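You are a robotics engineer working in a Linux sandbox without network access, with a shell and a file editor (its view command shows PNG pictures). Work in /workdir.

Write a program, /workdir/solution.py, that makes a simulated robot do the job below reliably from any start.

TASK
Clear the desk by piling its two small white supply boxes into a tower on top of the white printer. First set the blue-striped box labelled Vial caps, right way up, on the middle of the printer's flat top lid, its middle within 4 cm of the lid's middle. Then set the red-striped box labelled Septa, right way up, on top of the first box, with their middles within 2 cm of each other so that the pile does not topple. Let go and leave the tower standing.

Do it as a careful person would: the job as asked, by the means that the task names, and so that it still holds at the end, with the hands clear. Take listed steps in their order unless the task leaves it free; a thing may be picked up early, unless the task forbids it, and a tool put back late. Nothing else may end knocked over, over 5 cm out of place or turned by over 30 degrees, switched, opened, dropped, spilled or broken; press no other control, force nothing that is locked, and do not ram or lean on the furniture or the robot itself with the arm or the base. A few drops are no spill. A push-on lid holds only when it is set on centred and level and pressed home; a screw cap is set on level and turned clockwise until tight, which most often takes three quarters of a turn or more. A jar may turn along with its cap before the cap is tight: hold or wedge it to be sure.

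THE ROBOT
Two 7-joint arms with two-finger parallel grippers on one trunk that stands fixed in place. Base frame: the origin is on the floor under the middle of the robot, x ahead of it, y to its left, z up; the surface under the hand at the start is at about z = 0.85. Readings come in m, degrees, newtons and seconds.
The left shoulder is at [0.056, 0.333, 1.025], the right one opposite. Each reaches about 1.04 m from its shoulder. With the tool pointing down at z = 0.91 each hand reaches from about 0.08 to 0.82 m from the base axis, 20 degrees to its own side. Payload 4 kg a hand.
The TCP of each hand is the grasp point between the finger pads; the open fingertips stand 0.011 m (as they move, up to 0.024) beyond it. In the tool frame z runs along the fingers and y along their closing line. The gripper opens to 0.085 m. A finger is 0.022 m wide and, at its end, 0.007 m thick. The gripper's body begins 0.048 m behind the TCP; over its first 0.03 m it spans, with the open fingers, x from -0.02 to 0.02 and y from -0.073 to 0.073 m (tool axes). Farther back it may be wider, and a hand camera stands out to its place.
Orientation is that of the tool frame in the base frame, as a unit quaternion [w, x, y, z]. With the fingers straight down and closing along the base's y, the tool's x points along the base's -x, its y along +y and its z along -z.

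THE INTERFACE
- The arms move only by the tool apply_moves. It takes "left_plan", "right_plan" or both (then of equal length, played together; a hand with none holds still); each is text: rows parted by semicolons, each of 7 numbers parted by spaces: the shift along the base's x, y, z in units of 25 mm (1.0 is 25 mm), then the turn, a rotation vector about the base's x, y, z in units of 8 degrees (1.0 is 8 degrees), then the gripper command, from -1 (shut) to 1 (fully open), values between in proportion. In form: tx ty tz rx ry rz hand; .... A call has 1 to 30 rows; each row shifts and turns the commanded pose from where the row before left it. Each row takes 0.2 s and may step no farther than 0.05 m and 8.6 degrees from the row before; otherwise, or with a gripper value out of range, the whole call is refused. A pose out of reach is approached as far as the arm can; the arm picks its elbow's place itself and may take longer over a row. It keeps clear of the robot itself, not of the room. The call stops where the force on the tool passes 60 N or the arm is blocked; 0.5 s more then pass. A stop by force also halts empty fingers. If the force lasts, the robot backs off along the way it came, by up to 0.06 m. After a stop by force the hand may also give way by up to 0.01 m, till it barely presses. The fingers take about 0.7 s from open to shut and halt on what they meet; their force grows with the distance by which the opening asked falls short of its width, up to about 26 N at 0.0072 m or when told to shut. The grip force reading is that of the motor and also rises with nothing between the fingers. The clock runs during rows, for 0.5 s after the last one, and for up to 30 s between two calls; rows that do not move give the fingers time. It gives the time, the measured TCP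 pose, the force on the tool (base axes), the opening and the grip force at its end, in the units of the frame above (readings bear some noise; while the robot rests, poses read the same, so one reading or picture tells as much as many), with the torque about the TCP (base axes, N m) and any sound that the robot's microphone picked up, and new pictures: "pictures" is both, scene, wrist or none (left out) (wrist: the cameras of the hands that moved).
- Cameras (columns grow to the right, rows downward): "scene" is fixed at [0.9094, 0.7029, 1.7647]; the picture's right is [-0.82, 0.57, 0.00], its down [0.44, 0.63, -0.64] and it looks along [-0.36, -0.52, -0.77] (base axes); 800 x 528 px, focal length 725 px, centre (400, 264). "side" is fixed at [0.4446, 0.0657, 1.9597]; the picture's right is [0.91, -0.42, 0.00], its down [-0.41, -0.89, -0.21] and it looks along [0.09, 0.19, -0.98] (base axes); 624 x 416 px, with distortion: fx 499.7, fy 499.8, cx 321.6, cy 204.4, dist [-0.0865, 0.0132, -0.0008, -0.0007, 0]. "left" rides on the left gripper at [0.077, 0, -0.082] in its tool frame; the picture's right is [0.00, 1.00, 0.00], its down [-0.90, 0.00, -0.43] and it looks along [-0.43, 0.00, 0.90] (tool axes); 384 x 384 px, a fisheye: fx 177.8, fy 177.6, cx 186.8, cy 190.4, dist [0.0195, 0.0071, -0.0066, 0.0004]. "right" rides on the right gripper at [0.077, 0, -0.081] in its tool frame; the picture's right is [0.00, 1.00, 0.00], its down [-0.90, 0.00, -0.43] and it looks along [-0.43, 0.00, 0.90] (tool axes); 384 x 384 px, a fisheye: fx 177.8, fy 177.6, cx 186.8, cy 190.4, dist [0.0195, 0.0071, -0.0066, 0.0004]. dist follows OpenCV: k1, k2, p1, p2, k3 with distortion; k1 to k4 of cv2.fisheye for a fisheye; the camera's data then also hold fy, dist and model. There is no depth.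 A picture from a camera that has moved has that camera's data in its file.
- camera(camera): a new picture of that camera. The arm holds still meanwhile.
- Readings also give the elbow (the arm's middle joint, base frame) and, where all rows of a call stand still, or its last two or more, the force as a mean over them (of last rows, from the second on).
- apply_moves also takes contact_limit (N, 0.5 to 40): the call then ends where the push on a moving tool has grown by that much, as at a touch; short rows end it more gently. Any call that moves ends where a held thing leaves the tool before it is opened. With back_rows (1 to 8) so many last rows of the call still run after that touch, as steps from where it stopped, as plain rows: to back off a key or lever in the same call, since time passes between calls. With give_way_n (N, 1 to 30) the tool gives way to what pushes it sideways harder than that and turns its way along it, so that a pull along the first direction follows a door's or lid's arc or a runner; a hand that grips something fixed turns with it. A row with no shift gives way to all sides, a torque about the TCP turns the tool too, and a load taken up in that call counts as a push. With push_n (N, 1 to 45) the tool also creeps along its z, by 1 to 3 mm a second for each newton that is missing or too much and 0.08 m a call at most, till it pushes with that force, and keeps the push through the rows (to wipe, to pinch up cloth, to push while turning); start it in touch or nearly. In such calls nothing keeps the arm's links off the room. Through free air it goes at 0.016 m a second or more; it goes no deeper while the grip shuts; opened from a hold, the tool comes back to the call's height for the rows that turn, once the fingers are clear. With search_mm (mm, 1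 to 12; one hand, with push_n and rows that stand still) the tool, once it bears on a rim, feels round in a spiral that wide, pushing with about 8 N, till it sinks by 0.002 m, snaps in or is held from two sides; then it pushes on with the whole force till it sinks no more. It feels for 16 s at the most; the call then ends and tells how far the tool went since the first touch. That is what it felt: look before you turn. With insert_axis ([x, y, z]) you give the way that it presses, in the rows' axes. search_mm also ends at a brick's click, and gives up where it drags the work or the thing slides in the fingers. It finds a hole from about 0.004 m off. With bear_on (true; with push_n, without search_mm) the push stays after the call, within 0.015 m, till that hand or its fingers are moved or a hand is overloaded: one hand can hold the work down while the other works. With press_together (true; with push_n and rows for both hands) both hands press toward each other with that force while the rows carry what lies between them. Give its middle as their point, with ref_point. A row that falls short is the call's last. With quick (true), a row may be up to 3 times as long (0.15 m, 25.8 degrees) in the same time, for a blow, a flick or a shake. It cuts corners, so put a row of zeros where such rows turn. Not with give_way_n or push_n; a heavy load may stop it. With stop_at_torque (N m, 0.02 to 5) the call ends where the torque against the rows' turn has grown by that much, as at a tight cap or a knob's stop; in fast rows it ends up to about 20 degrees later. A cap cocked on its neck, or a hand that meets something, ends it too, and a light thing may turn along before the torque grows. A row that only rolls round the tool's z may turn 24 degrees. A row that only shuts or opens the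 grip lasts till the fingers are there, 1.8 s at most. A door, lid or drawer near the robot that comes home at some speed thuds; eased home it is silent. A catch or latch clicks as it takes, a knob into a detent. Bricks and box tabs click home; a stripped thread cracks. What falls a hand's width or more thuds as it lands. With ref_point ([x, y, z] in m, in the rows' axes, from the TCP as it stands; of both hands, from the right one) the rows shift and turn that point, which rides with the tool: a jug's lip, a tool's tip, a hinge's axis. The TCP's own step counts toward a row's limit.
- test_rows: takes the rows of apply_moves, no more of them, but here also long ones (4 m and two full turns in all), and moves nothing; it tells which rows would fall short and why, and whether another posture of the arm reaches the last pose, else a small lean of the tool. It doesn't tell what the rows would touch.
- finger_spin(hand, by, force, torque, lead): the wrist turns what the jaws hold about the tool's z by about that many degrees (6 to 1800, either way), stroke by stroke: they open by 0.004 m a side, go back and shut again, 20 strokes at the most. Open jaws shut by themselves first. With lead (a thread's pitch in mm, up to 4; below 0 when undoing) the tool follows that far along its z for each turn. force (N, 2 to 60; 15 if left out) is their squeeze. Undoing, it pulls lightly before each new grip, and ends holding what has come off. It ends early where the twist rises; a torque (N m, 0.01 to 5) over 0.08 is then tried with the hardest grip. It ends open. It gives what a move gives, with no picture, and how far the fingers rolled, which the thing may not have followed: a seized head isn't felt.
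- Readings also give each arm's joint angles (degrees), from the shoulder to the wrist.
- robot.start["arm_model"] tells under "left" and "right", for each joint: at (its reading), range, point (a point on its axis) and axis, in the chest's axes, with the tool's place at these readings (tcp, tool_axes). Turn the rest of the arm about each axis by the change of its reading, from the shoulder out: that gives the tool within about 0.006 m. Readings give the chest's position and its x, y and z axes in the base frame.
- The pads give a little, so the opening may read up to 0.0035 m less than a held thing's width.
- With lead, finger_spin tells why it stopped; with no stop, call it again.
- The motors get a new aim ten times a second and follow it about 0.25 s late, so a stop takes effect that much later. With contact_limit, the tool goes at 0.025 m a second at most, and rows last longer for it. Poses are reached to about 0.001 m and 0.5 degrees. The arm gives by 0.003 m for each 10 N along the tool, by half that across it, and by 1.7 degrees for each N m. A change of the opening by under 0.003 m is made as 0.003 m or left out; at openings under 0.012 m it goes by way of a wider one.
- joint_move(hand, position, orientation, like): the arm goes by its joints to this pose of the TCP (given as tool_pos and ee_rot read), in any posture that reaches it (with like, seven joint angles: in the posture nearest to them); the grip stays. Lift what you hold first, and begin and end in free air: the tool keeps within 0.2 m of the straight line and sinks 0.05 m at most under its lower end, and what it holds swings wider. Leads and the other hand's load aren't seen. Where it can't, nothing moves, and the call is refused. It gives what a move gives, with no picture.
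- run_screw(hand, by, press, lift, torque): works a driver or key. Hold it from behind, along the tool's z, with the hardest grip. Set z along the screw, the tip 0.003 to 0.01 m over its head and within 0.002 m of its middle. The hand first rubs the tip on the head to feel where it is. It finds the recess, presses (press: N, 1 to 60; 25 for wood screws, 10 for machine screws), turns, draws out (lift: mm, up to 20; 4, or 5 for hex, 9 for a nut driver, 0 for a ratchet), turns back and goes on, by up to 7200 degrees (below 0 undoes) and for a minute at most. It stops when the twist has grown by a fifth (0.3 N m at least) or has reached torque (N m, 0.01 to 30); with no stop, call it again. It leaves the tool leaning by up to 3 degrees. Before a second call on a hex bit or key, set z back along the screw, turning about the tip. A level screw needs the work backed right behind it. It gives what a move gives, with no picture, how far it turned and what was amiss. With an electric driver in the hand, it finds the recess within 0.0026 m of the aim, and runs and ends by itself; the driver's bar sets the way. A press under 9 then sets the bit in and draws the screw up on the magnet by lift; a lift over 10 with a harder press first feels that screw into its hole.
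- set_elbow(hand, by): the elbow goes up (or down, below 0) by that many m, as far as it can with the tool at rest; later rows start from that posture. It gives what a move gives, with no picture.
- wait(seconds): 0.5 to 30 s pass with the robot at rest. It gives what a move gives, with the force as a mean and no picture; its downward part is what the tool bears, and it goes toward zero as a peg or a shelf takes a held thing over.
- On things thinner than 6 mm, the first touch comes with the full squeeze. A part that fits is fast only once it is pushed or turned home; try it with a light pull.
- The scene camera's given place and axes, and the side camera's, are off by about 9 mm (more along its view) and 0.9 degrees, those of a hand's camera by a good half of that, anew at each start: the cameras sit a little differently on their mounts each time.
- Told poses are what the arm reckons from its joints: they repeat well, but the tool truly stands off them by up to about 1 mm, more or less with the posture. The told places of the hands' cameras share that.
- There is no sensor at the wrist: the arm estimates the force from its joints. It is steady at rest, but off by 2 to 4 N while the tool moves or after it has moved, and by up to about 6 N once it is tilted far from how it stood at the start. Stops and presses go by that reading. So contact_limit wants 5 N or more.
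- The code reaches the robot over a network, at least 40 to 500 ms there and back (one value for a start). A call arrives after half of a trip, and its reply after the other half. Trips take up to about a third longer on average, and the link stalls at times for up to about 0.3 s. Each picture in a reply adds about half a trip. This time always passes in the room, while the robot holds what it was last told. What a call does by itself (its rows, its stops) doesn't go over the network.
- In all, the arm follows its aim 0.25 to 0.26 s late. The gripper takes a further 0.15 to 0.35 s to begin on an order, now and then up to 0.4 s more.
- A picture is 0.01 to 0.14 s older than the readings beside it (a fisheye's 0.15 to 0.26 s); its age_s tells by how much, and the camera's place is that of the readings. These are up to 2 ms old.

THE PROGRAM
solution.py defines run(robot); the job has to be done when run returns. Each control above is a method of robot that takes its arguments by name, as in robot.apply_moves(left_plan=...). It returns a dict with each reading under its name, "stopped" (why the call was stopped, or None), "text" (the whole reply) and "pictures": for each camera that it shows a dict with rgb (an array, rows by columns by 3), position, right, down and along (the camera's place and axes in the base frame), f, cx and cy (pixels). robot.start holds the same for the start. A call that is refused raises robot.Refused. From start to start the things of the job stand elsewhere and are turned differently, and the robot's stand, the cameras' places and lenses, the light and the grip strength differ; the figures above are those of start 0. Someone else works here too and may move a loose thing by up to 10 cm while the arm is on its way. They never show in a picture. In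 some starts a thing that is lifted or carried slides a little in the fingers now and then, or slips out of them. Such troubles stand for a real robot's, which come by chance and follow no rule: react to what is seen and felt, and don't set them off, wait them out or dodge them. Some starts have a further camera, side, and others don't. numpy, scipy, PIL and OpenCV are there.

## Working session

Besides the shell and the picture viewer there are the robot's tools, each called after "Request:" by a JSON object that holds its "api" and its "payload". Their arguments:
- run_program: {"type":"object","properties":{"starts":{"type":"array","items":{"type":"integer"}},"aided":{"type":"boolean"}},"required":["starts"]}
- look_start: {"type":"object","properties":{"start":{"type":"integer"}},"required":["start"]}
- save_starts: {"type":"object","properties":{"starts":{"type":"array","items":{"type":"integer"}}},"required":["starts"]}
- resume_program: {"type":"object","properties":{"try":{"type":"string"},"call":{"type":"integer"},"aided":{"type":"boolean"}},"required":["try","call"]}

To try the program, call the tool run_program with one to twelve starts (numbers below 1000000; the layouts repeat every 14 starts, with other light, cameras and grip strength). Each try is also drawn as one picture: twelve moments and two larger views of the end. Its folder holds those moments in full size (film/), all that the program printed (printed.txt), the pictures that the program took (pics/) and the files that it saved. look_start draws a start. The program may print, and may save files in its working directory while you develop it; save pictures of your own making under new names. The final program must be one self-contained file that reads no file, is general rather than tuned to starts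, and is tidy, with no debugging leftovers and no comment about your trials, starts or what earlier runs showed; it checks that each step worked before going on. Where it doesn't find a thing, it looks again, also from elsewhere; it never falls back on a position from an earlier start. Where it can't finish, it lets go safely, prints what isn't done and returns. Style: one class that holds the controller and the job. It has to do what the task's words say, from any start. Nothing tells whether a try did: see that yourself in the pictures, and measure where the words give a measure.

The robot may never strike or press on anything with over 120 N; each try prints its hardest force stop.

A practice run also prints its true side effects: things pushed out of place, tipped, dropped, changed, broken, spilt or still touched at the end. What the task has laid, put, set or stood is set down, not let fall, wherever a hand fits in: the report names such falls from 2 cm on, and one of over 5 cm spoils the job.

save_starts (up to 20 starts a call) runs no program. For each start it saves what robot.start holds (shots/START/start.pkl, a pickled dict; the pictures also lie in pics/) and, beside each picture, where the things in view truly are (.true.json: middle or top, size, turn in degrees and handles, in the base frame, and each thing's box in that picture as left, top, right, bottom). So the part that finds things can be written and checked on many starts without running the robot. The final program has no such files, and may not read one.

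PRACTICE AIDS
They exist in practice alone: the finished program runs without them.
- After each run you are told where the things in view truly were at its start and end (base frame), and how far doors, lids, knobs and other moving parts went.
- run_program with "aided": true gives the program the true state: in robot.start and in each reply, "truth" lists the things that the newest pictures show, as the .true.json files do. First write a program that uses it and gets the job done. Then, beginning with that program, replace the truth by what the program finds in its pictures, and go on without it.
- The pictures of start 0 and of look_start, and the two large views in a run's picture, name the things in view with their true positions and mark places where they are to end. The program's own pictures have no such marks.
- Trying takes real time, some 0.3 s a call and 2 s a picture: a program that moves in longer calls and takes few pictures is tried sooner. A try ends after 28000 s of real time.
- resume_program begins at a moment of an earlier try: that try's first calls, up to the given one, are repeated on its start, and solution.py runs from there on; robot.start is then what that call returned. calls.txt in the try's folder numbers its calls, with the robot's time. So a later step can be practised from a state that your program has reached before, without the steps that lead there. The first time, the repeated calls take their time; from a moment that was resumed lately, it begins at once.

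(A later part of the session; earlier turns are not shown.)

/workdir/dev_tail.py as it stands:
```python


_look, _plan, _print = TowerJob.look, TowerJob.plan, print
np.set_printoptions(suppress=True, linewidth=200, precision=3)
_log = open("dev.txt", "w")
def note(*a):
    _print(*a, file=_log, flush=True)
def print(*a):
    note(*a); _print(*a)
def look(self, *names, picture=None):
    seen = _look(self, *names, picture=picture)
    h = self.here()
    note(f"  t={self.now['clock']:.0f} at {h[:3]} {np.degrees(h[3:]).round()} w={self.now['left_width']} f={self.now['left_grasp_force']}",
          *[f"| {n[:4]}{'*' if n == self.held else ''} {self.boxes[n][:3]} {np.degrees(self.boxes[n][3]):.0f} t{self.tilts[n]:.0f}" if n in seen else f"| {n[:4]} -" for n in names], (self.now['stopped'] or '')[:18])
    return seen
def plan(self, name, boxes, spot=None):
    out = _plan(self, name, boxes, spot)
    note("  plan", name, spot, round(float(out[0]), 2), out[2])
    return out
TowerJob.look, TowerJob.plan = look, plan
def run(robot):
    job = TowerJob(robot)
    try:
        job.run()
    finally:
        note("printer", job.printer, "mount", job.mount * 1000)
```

```bash
cd /workdir && cut -c1-190 runs/010_start5/dev.txt | grep -v "^  plan" | head -120
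```

```text
  t=0 at [0.389 0.38  1.188] [-180.   -0.] w=0.0853 f=0.0 | Vial [0.477 0.345 0.9  ] -144 t3 | Sept [0.423 0.197 0.895] -179 t2 
  t=12 at [0.35 0.37 1.15] [ 0. 10.] w=0.0853 f=0.0 | Vial [0.483 0.344 0.9  ] -144 t1 | Sept [0.429 0.196 0.895] -179 t0 
Taking the Vial caps box to a handier place on the desk.
  t=24 at [0.483 0.344 0.965] [36. 17.] w=0.0853 f=0.0 | Vial [0.483 0.343 0.9  ] -144 t1 | Sept - 
  t=27 at [0.483 0.344 0.928] [36. 17.] w=0.0853 f=0.1 | Vial [0.483 0.343 0.9  ] -144 t1 
  t=29 at [0.483 0.342 0.883] [36. 17.] w=0.0853 f=0.0 | Vial [0.483 0.343 0.9  ] -144 t0 
  t=33 at [0.483 0.343 0.964] [36. 17.] w=0.0687 f=19.8 | Vial* [0.484 0.342 0.978] -145 t2 
  t=37 at [0.482 0.344 0.921] [91. 18.] w=0.0687 f=20.0 | Vial* [0.483 0.344 0.936] -89 t1 
  t=42 at [0.482 0.344 0.884] [92. 19.] w=0.0687 f=19.6 | Vial* [0.483 0.343 0.899] -88 t1 stopped in row 17 
  t=45 at [0.481 0.344 0.965] [92. 18.] w=0.0853 f=0.1 | Vial [0.483 0.344 0.9  ] -88 t0 | Sept - 
Taking the Vial caps box to the printer.
  t=56 at [0.484 0.326 0.964] [91. 43.] w=0.0853 f=0.0 | Vial [0.483 0.344 0.9  ] -88 t1 | Sept - 
  t=60 at [0.483 0.325 0.929] [91. 43.] w=0.0853 f=0.0 | Vial [0.439 0.404 0.9  ] -88 t0 
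  t=63 at [0.44  0.385 0.964] [92. 43.] w=0.0853 f=0.1 | Vial [0.439 0.404 0.9  ] -88 t0 | Sept - 
  t=67 at [0.44  0.384 0.927] [92. 43.] w=0.0853 f=0.0 | Vial [0.439 0.404 0.9  ] -88 t1 
  t=70 at [0.44  0.385 0.885] [92. 43.] w=0.0853 f=0.1 | Vial [0.439 0.404 0.9  ] -88 t1 
FAULT onto the tray's edge
  t=77 at [0.653 0.282 1.148] [-5. 43.] w=0.0684 f=20.3 | Vial* [0.674 0.28  1.16 ] 175 t2 
  t=88 at [0.593 0.375 0.985] [29. 43.] w=0.0853 f=0.0 | Vial [0.604 0.383 0.914] -151 t16 | Sept - 
Taking the Vial caps box to the printer.
  t=95 at [0.585 0.373 0.978] [29. 43.] w=0.0853 f=0.1 | Vial [0.604 0.383 0.913] -151 t15 | Sept - 
  t=98 at [0.587 0.374 0.942] [28. 43.] w=0.0853 f=0.1 | Vial [0.603 0.383 0.913] -151 t15 
  t=101 at [0.587 0.373 0.897] [29. 43.] w=0.0853 f=0.1 | Vial [0.603 0.383 0.914] -151 t15 
Setback: the Vial caps box is no longer in the fingers.
  t=111 at [0.587 0.373 1.047] [29. 43.] w=0.0853 f=0.1 | Vial [0.602 0.397 0.91 ] -149 t22 | Sept - 
Taking the Vial caps box to a handier place on the desk.
  t=121 at [0.601 0.397 0.984] [31. 12.] w=0.0853 f=0.1 | Vial [0.601 0.398 0.91 ] -150 t22 | Sept - 
  t=125 at [0.601 0.399 0.95 ] [31. 12.] w=0.0853 f=0.0 | Vial [0.601 0.397 0.911] -150 t22 
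  t=127 at [0.601 0.396 0.906] [30. 11.] w=0.0853 f=0.1 | Vial [0.602 0.397 0.911] -150 t22 
  t=133 at [0.6   0.396 0.986] [30. 11.] w=0.0745 f=15.9 | Vial* [0.6   0.394 0.986] -150 t20 
Setback: the Vial caps box is no longer in the fingers.
  t=138 at [0.475 0.311 0.98 ] [87. 12.] w=0.0853 f=0.1 | Vial [0.491 0.316 0.899] -101 t0 | Sept [0.428 0.197 0.895] 180 t1 
Taking the Vial caps box to the printer.
  t=151 at [0.487 0.296 0.964] [80. 43.] w=0.0853 f=0.1 | Vial [0.491 0.316 0.9  ] -101 t1 | Sept - 
  t=154 at [0.487 0.297 0.928] [80. 43.] w=0.0853 f=0.0 | Vial [0.491 0.317 0.899] -101 t1 
  t=157 at [0.487 0.297 0.883] [79. 43.] w=0.0853 f=0.0 | Vial [0.491 0.317 0.899] -101 t1 
  t=164 at [0.651 0.282 1.148] [-5. 43.] w=0.0687 f=19.9 | Vial* [0.672 0.279 1.162] 175 t1 
FAULT off centre
  t=168 at [0.885 0.303 1.099] [-5. 43.] w=0.0684 f=19.6 | Vial* [0.905 0.301 1.113] 176 t0 
  t=175 at [0.887 0.302 1.062] [-5. 43.] w=0.0684 f=19.9 | Vial* [0.907 0.299 1.076] 175 t1 stopped in row 18 
  t=180 at [0.752 0.273 1.207] [-5. 43.] w=0.0847 f=0.0 | Vial [0.908 0.303 1.076] 176 t1 | Sept - 
Taking the Vial caps box to the printer.
  t=190 at [0.889 0.306 1.139] [-5. 43.] w=0.0847 f=0.1 | Vial [0.907 0.3   1.078] 175 t1 | Sept - 
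  t=196 at [0.887 0.301 1.107] [-4. 43.] w=0.0847 f=0.0 | Vial [0.907 0.3   1.079] 175 t1 
  t=198 at [0.888 0.301 1.063] [-5. 43.] w=0.0847 f=0.2 | Vial [0.907 0.3   1.078] 175 t0 
  t=205 at [0.651 0.281 1.148] [-5. 43.] w=0.0687 f=20.7 | Vial* [0.671 0.279 1.162] 176 t1 
  t=209 at [0.877 0.262 1.1  ] [-5. 43.] w=0.0687 f=20.8 | Vial* [0.897 0.261 1.113] 176 t2 
  t=215 at [0.876 0.263 1.063] [-5. 43.] w=0.0687 f=20.7 | Vial* [0.896 0.261 1.076] 176 t2 stopped in row 20 
  t=220 at [0.752 0.273 1.207] [-5. 43.] w=0.0853 f=0.0 | Vial [0.898 0.261 1.077] 176 t0 | Sept - 
Taking the Septa box to the printer.
  t=232 at [0.429 0.206 0.959] [-90.  43.] w=0.0853 f=0.0 | Vial - | Sept [0.427 0.197 0.894] -179 t3 
  t=236 at [0.427 0.206 0.923] [-90.  43.] w=0.0853 f=0.1 | Sept [0.427 0.197 0.894] -180 t3 
  t=238 at [0.427 0.206 0.878] [-89.  43.] w=0.0853 f=0.1 | Sept [0.427 0.197 0.895] -179 t2 
Setback: the Septa box is no longer in the fingers.
  t=245 at [0.427 0.207 1.037] [-89.  43.] w=0.0853 f=0.0 | Vial - | Sept [0.428 0.196 0.895] -179 t3 
Taking the Septa box to the printer.
  t=259 at [0.427 0.205 0.959] [-89.  43.] w=0.0853 f=0.1 | Vial - | Sept [0.427 0.197 0.894] -179 t2 
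  t=262 at [0.428 0.206 0.924] [-89.  43.] w=0.0847 f=0.0 | Sept [0.427 0.197 0.895] -179 t1 
  t=265 at [0.427 0.207 0.879] [-89.  43.] w=0.0847 f=0.1 | Sept [0.427 0.197 0.895] -179 t2 
Setback: the Septa box is no longer in the fingers.
  t=272 at [0.426 0.207 1.039] [-89.  43.] w=0.0847 f=0.0 | Vial - | Sept [0.427 0.197 0.895] -179 t3 
Taking the Septa box to the printer.
  t=282 at [0.426 0.207 0.959] [-89.  43.] w=0.0847 f=0.1 | Vial - | Sept [0.427 0.198 0.895] -179 t3 
  t=286 at [0.427 0.207 0.925] [-89.  43.] w=0.0847 f=0.1 | Sept [0.427 0.197 0.895] -179 t2 
  t=288 at [0.428 0.207 0.878] [-88.  43.] w=0.0847 f=0.1 | Sept [0.427 0.197 0.894] -179 t2 
  t=295 at [0.653 0.282 1.148] [-5. 43.] w=0.0687 f=20.8 | Vial [0.899 0.261 1.077] 175 t0 | Sept* [0.664 0.281 1.163] -95 t3 
  t=298 at [0.736 0.274 1.147] [-5. 43.] w=0.0687 f=20.2 | Vial [0.897 0.261 1.078] 175 t1 | Sept* [0.747 0.273 1.163] -95 t3 
FAULT doubt
Setback: the Vial caps box is no longer on the middle of the lid.
  t=301 at [0.653 0.282 1.148] [-5. 43.] w=0.0687 f=20.9 | Sept* [0.664 0.281 1.163] -94 t2 
  t=307 at [0.471 0.469 0.915] [85. 41.] w=0.0687 f=21.1 | Sept* [0.472 0.481 0.93 ] -4 t2 
  t=312 at [0.47  0.469 0.884] [86. 41.] w=0.0687 f=20.8 | Sept* [0.471 0.481 0.898] -4 t2 stopped in row 15 
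  t=315 at [0.469 0.469 0.963] [86. 41.] w=0.0853 f=0.1 | Vial - | Sept [0.469 0.479 0.896] -4 t2 
Taking the Septa box to the printer.
  t=326 at [0.468 0.468 0.96 ] [86. 43.] w=0.0853 f=0.1 | Vial - | Sept [0.468 0.478 0.896] -4 t1 
  t=330 at [0.468 0.469 0.925] [86. 43.] w=0.0853 f=0.1 | Sept [0.469 0.478 0.896] -3 t0 
  t=332 at [0.469 0.469 0.88 ] [87. 43.] w=0.0853 f=0.1 | Sept [0.469 0.479 0.896] -4 t2 
  t=340 at [0.653 0.281 1.148] [-5. 43.] w=0.0687 f=22.0 | Vial [0.898 0.261 1.077] 175 t1 | Sept* [0.665 0.28  1.141] -94 t3 
  t=344 at [0.734 0.275 1.17 ] [-5. 43.] w=0.0687 f=21.8 | Vial [0.898 0.261 1.077] 175 t0 | Sept* [0.746 0.274 1.163] -94 t4 
FAULT off centre
  t=347 at [0.874 0.276 1.165] [-5. 43.] w=0.0687 f=22.0 | Sept* [0.885 0.275 1.157] -95 t3 
  t=352 at [0.873 0.276 1.129] [-5. 44.] w=0.0687 f=21.9 | Sept* [0.885 0.275 1.122] -94 t3 stopped in row 19 
  t=357 at [0.752 0.273 1.208] [-5. 43.] w=0.0853 f=0.2 | Vial - | Sept [0.884 0.274 1.123] -94 t0 
Taking the Septa box to the printer.
  t=369 at [0.874 0.275 1.186] [-4. 43.] w=0.0853 f=0.0 | Vial - | Sept [0.885 0.274 1.126] -94 t2 
  t=373 at [0.875 0.275 1.156] [-5. 43.] w=0.0853 f=0.1 | Sept [0.884 0.276 1.121] -94 t3 
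  t=376 at [0.875 0.277 1.105] [-4. 43.] w=0.0853 f=0.1 | Sept [0.884 0.275 1.123] -94 t1 
  t=382 at [0.652 0.281 1.149] [-5. 43.] w=0.0687 f=20.3 | Vial [0.897 0.261 1.076] 175 t1 | Sept* [0.663 0.28  1.166] -96 t2 
  t=386 at [0.738 0.274 1.146] [-5. 43.] w=0.0687 f=20.1 | Vial [0.897 0.262 1.077] 176 t0 | Sept* [0.748 0.274 1.163] -95 t2 
  t=388 at [0.887 0.263 1.141] [-5. 43.] w=0.0687 f=19.9 | Sept* [0.897 0.262 1.157] -95 t2 
  t=394 at [0.887 0.263 1.106] [-5. 43.] w=0.0687 f=20.1 | Sept* [0.897 0.262 1.122] -95 t2 stopped in row 18 
  t=399 at [0.752 0.273 1.208] [-5. 43.] w=0.0847 f=0.1 | Vial - | Sept [0.898 0.262 1.122] -95 t0 
The tower stands on the printer.
printer [0.896 0.261 0.85  0.   ] mount [-3.131  4.564 -4.501 -6.199  5.296  9.402]
```

```bash
cd /workdir && cut -c1-190 runs/010_start21/dev.txt | grep -v "^  plan" | head -50; head -c 3000 runs/010_start5/calls.txt
```

```text
  t=0 at [0.374 0.469 1.188] [-180.    0.] w=0.0853 f=0.0 | Vial [0.445 0.46  0.9  ] 171 t0 | Sept [0.391 0.174 0.895] -140 t0 
  t=12 at [0.35 0.37 1.15] [ 0. 10.] w=0.0853 f=0.0 | Vial [0.44  0.462 0.9  ] 171 t1 | Sept [0.386 0.176 0.895] -140 t1 
Taking the Vial caps box to a handier place on the desk.
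  t=29 at [0.441 0.463 0.965] [171.  17.] w=0.0853 f=0.1 | Vial [0.44  0.461 0.901] 170 t1 | Sept - 
  t=33 at [0.44  0.461 0.93 ] [170.  17.] w=0.0853 f=0.0 | Vial [0.44  0.461 0.901] 171 t0 
  t=36 at [0.44  0.461 0.884] [170.  17.] w=0.0853 f=0.0 | Vial [0.44  0.461 0.9  ] 171 t1 
  t=40 at [0.44  0.461 0.965] [170.  17.] w=0.0685 f=20.3 | Vial* [0.441 0.461 0.979] 170 t0 
  t=45 at [0.44  0.462 0.92 ] [108.  18.] w=0.0685 f=20.8 | Vial* [0.44  0.461 0.932] 108 t1 
  t=50 at [0.44  0.463 0.888] [108.  17.] w=0.0685 f=21.2 | Vial* [0.441 0.462 0.9  ] 108 t0 stopped in row 15 
  t=54 at [0.44  0.462 0.969] [108.  17.] w=0.0853 f=0.0 | Vial [0.44  0.463 0.9  ] 108 t1 | Sept - 
Taking the Vial caps box to the printer.
  t=67 at [0.446 0.444 0.963] [108.  43.] w=0.0853 f=0.1 | Vial [0.439 0.463 0.9  ] 108 t1 | Sept - 
  t=70 at [0.446 0.445 0.929] [108.  43.] w=0.0853 f=0.1 | Vial [0.44  0.463 0.9  ] 108 t1 
  t=73 at [0.446 0.445 0.884] [108.  43.] w=0.0853 f=0.0 | Vial [0.439 0.463 0.9  ] 108 t0 
FAULT onto the tray's edge
  t=82 at [0.652 0.283 1.148] [-5. 43.] w=0.0685 f=22.2 | Vial* [0.673 0.281 1.159] -5 t2 
  t=93 at [0.591 0.376 0.985] [29. 45.] w=0.0853 f=0.0 | Vial [0.6   0.384 0.913] 28 t14 | Sept - 
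Taking the Vial caps box to a handier place on the desk.
  t=105 at [0.598 0.386 0.978] [-152.   17.] w=0.0853 f=0.0 | Vial [0.599 0.384 0.912] 28 t14 | Sept - 
  t=109 at [0.599 0.383 0.941] [-152.   18.] w=0.0853 f=0.1 | Vial [0.599 0.384 0.913] 28 t15 
  t=112 at [0.6   0.385 0.898] [-152.   17.] w=0.0853 f=0.1 | Vial [0.599 0.384 0.913] 28 t15 
Setback: the Vial caps box is no longer in the fingers.
  t=120 at [0.599 0.384 0.977] [-152.   17.] w=0.0853 f=0.1 | Vial [0.595 0.405 0.909] 30 t18 | Sept - 
Taking the Vial caps box to a handier place on the desk.
  t=134 at [0.595 0.406 0.984] [30. 12.] w=0.0853 f=0.0 | Vial [0.597 0.405 0.909] 30 t18 | Sept - 
  t=138 at [0.596 0.406 0.949] [30. 12.] w=0.0853 f=0.1 | Vial [0.597 0.405 0.909] 30 t18 
  t=141 at [0.596 0.405 0.903] [30. 12.] w=0.0853 f=0.0 | Vial [0.597 0.405 0.909] 30 t18 
  t=147 at [0.596 0.405 0.982] [30. 12.] w=0.0747 f=22.1 | Vial* [0.596 0.404 0.986] 30 t20 
  t=151 at [0.474 0.312 0.932] [86. 12.] w=0.0728 f=13.2 | Vial* [0.475 0.312 0.932] 86 t15 
  t=156 at [0.473 0.31  0.906] [87. 12.] w=0.0728 f=13.4 | Vial* [0.474 0.31  0.906] 87 t15 stopped in row 12 
  t=158 at [0.473 0.31  0.906] [87. 12.] w=0.0725 f=12.7 | Vial* [0.474 0.31  0.906] 87 t14 stopped in row 3 (
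  t=159 at [0.473 0.31  0.905] [87. 12.] w=0.0725 f=12.9 | Vial* [0.475 0.31  0.906] 87 t14 stopped in row 3 (
  t=163 at [0.473 0.31  0.986] [87. 12.] w=0.0853 f=0.1 | Vial [0.476 0.31  0.899] 86 t1 | Sept - 
Taking the Vial caps box to the printer.
  t=178 at [0.475 0.29  0.964] [86. 43.] w=0.0853 f=0.0 | Vial [0.476 0.31  0.899] 86 t0 | Sept - 
  t=182 at [0.474 0.291 0.928] [86. 43.] w=0.0853 f=0.1 | Vial [0.476 0.31  0.9  ] 86 t0 
  t=185 at [0.474 0.291 0.883] [86. 43.] w=0.0853 f=0.1 | Vial [0.476 0.311 0.9  ] 86 t0 
  t=194 at [0.651 0.283 1.148] [-5. 43.] w=0.0685 f=21.1 | Vial* [0.672 0.281 1.162] -6 t0 
FAULT off centre
  t=197 at [0.886 0.303 1.098] [-5. 43.] w=0.0685 f=21.3 | Vial* [0.907 0.301 1.109] -5 t2 
  t=203 at [0.884 0.303 1.064] [-5. 45.] w=0.0685 f=21.0 | Vial* [0.905 0.301 1.076] -5 t1 stopped in row 20 
  t=209 at [0.75  0.273 1.207] [-5. 43.] w=0.0853 f=0.0 | Vial [0.905 0.302 1.077] -5 t0 | Sept - 
Taking the Vial caps box to the printer.
  t=218 at [0.885 0.303 1.142] [-5. 43.] w=0.0853 f=0.1 | Vial [0.904 0.302 1.078] -5 t0 | Sept - 
  t=223 at [0.885 0.303 1.105] [-5. 43.] w=0.0853 f=0.1 | Vial [0.904 0.301 1.078] -5 t0 
  t=226 at [0.884 0.303 1.062] [-5. 43.] w=0.0853 f=0.0 | Vial [0.904 0.301 1.077] -5 t1 
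  t=233 at [0.651 0.282 1.15 ] [-5. 43.] w=0.0688 f=20.9 | Vial* [0.672 0.281 1.165] -5 t1 
  t=236 at [0.874 0.264 1.099] [-5. 43.] w=0.0688 f=20.6 | Vial* [0.895 0.262 1.113] -5 t2 
  t=243 at [0.874 0.262 1.062] [-5. 43.] w=0.0688 f=20.5 | Vial* [0.895 0.26  1.076] -5 t1 stopped in row 21 
  t=248 at [0.751 0.274 1.208] [-5. 43.] w=0.0853 f=0.1 | Vial [0.895 0.261 1.077] -5 t0 | Sept - 
1 3.6 s apply_moves
2 12.3 s joint_move
3 12.4 s camera
4 14.6 s joint_move
5 14.7 s camera
6 16.9 s joint_move
7 17.0 s camera
8 21.1 s joint_move
9 23.5 s apply_moves
10 23.6 s camera
11 26.8 s apply_moves
12 26.9 s camera
13 29.4 s apply_moves
14 29.5 s camera
15 30.8 s apply_moves
16 32.6 s apply_moves
17 32.7 s camera
18 35.5 s apply_moves
19 36.6 s apply_moves
20 36.7 s camera
21 37.9 s apply_moves
22 41.9 s apply_moves
23 42.0 s camera
24 43.5 s apply_moves
25 45.3 s apply_moves
26 45.4 s camera
27 51.3 s apply_moves
28 52.4 s joint_move
29 56.4 s apply_moves
30 56.5 s camera
31 59.8 s apply_moves
32 59.8 s camera
33 61.7 s apply_moves
34 63.1 s apply_moves
35 63.2 s camera
36 66.9 s apply_moves
37 67.0 s camera
38 69.6 s apply_moves
39 69.7 s camera
40 71.3 s apply_moves
41 73.1 s apply_moves
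42 77.1 s apply_moves
43 77.2 s camera
44 79.3 s apply_moves
45 84.4 s apply_moves
46 85.8 s apply_moves
47 87.5 s apply_moves
48 87.6 s camera
49 91.4 s apply_moves
50 92.4 s joint_move
51 94.6 s apply_moves
52 94.7 s camera
53 98.2 s apply_moves
54 98.2 s camera
55 100.9 s apply_moves
56 101.0 s camera
57 102.5 s apply_moves
58 103.8 s apply_moves
59 105.0 s apply_moves
60 106.2 s apply_moves
61 107.8 s apply_moves
62 109.2 s apply_moves
63 111.0 s apply_moves
64 111.1 s camera
65 115.2 s apply_moves
66 118.8 s joint_move
67 121.0 s apply_moves
68 121.1 s camera
69 124.6 s apply_moves
70 124.7 s camera
71 127.3 s apply_moves
72 127.4 s camera
73 128.8 s apply_moves
74 130.0 s apply_moves
75 131.2 s apply_moves
76 132.9 s apply_moves
77 133.0 s camera
78 136.4 s apply_moves
79 137.6 s apply_moves
80 137.7 s camera
81 142.3 s apply_moves
82 147.2 s joint_move
83 150.8 s apply_moves
84 151.0 s camera
85 154.4 s apply_moves
86 154.5 s camera
87 157.2 s apply_moves
88 157.3 s camera
89 158.8 s apply_moves
90 160.5 s apply_moves
91 164.0 s apply_moves
92 164.1 s camera
93 168.2 s apply_moves
94 168.3 s camera
95 170.3 s apply_moves
96 174.6 s apply_moves
97 174.7 s camera
98 176.2 s apply_moves
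99 178.2 s apply_moves
100 179.8 s apply_moves
101 179.9 s camera
102 185.2 s apply_moves
103 188.3 s joint_move
104 190.5 s apply_moves
105 190.6 s camera
106 195.7 s apply_moves
107 195.8 s camera
108 198.5 s apply_moves
109 198.6 s camera
110 200.9 s apply_moves
111 202.8 s apply_moves
112 205.4 s apply_moves
113 205.5 s camera
114 208.9 s apply_moves
115 209.0 s camera
116 210.2 s apply_moves
117 214.9 s apply_moves
118 215.0 s camera
119 216.4 s apply_moves
120 218.4 s apply_moves
121 220.0 s apply_moves
122 220.1 s camera
123 225.7 s apply_moves
124 228.0 s joint_move
125 231.6 s apply_moves
126 231.7 s camera
127 235.6 s apply_moves
128 235.6 s camera
129 238.4 s apply_moves
130 238.5 s camera
131 240.0 s apply_moves
132 242.1 s apply_moves
133 243.1 s apply_moves
134 244.9 s apply_moves
135 245.0 s camera
136 251.8 s apply_moves
137 254.9 s joint_move
138 258.6 s apply_moves
139 258.7 s camera
140 262.3 s apply_moves
141 262.4 s camera
142 264.9 s apply_mo
```

```bash
cd /workdir && cat main.py dev_tail.py > solution.py
```

```text
(no output)
```

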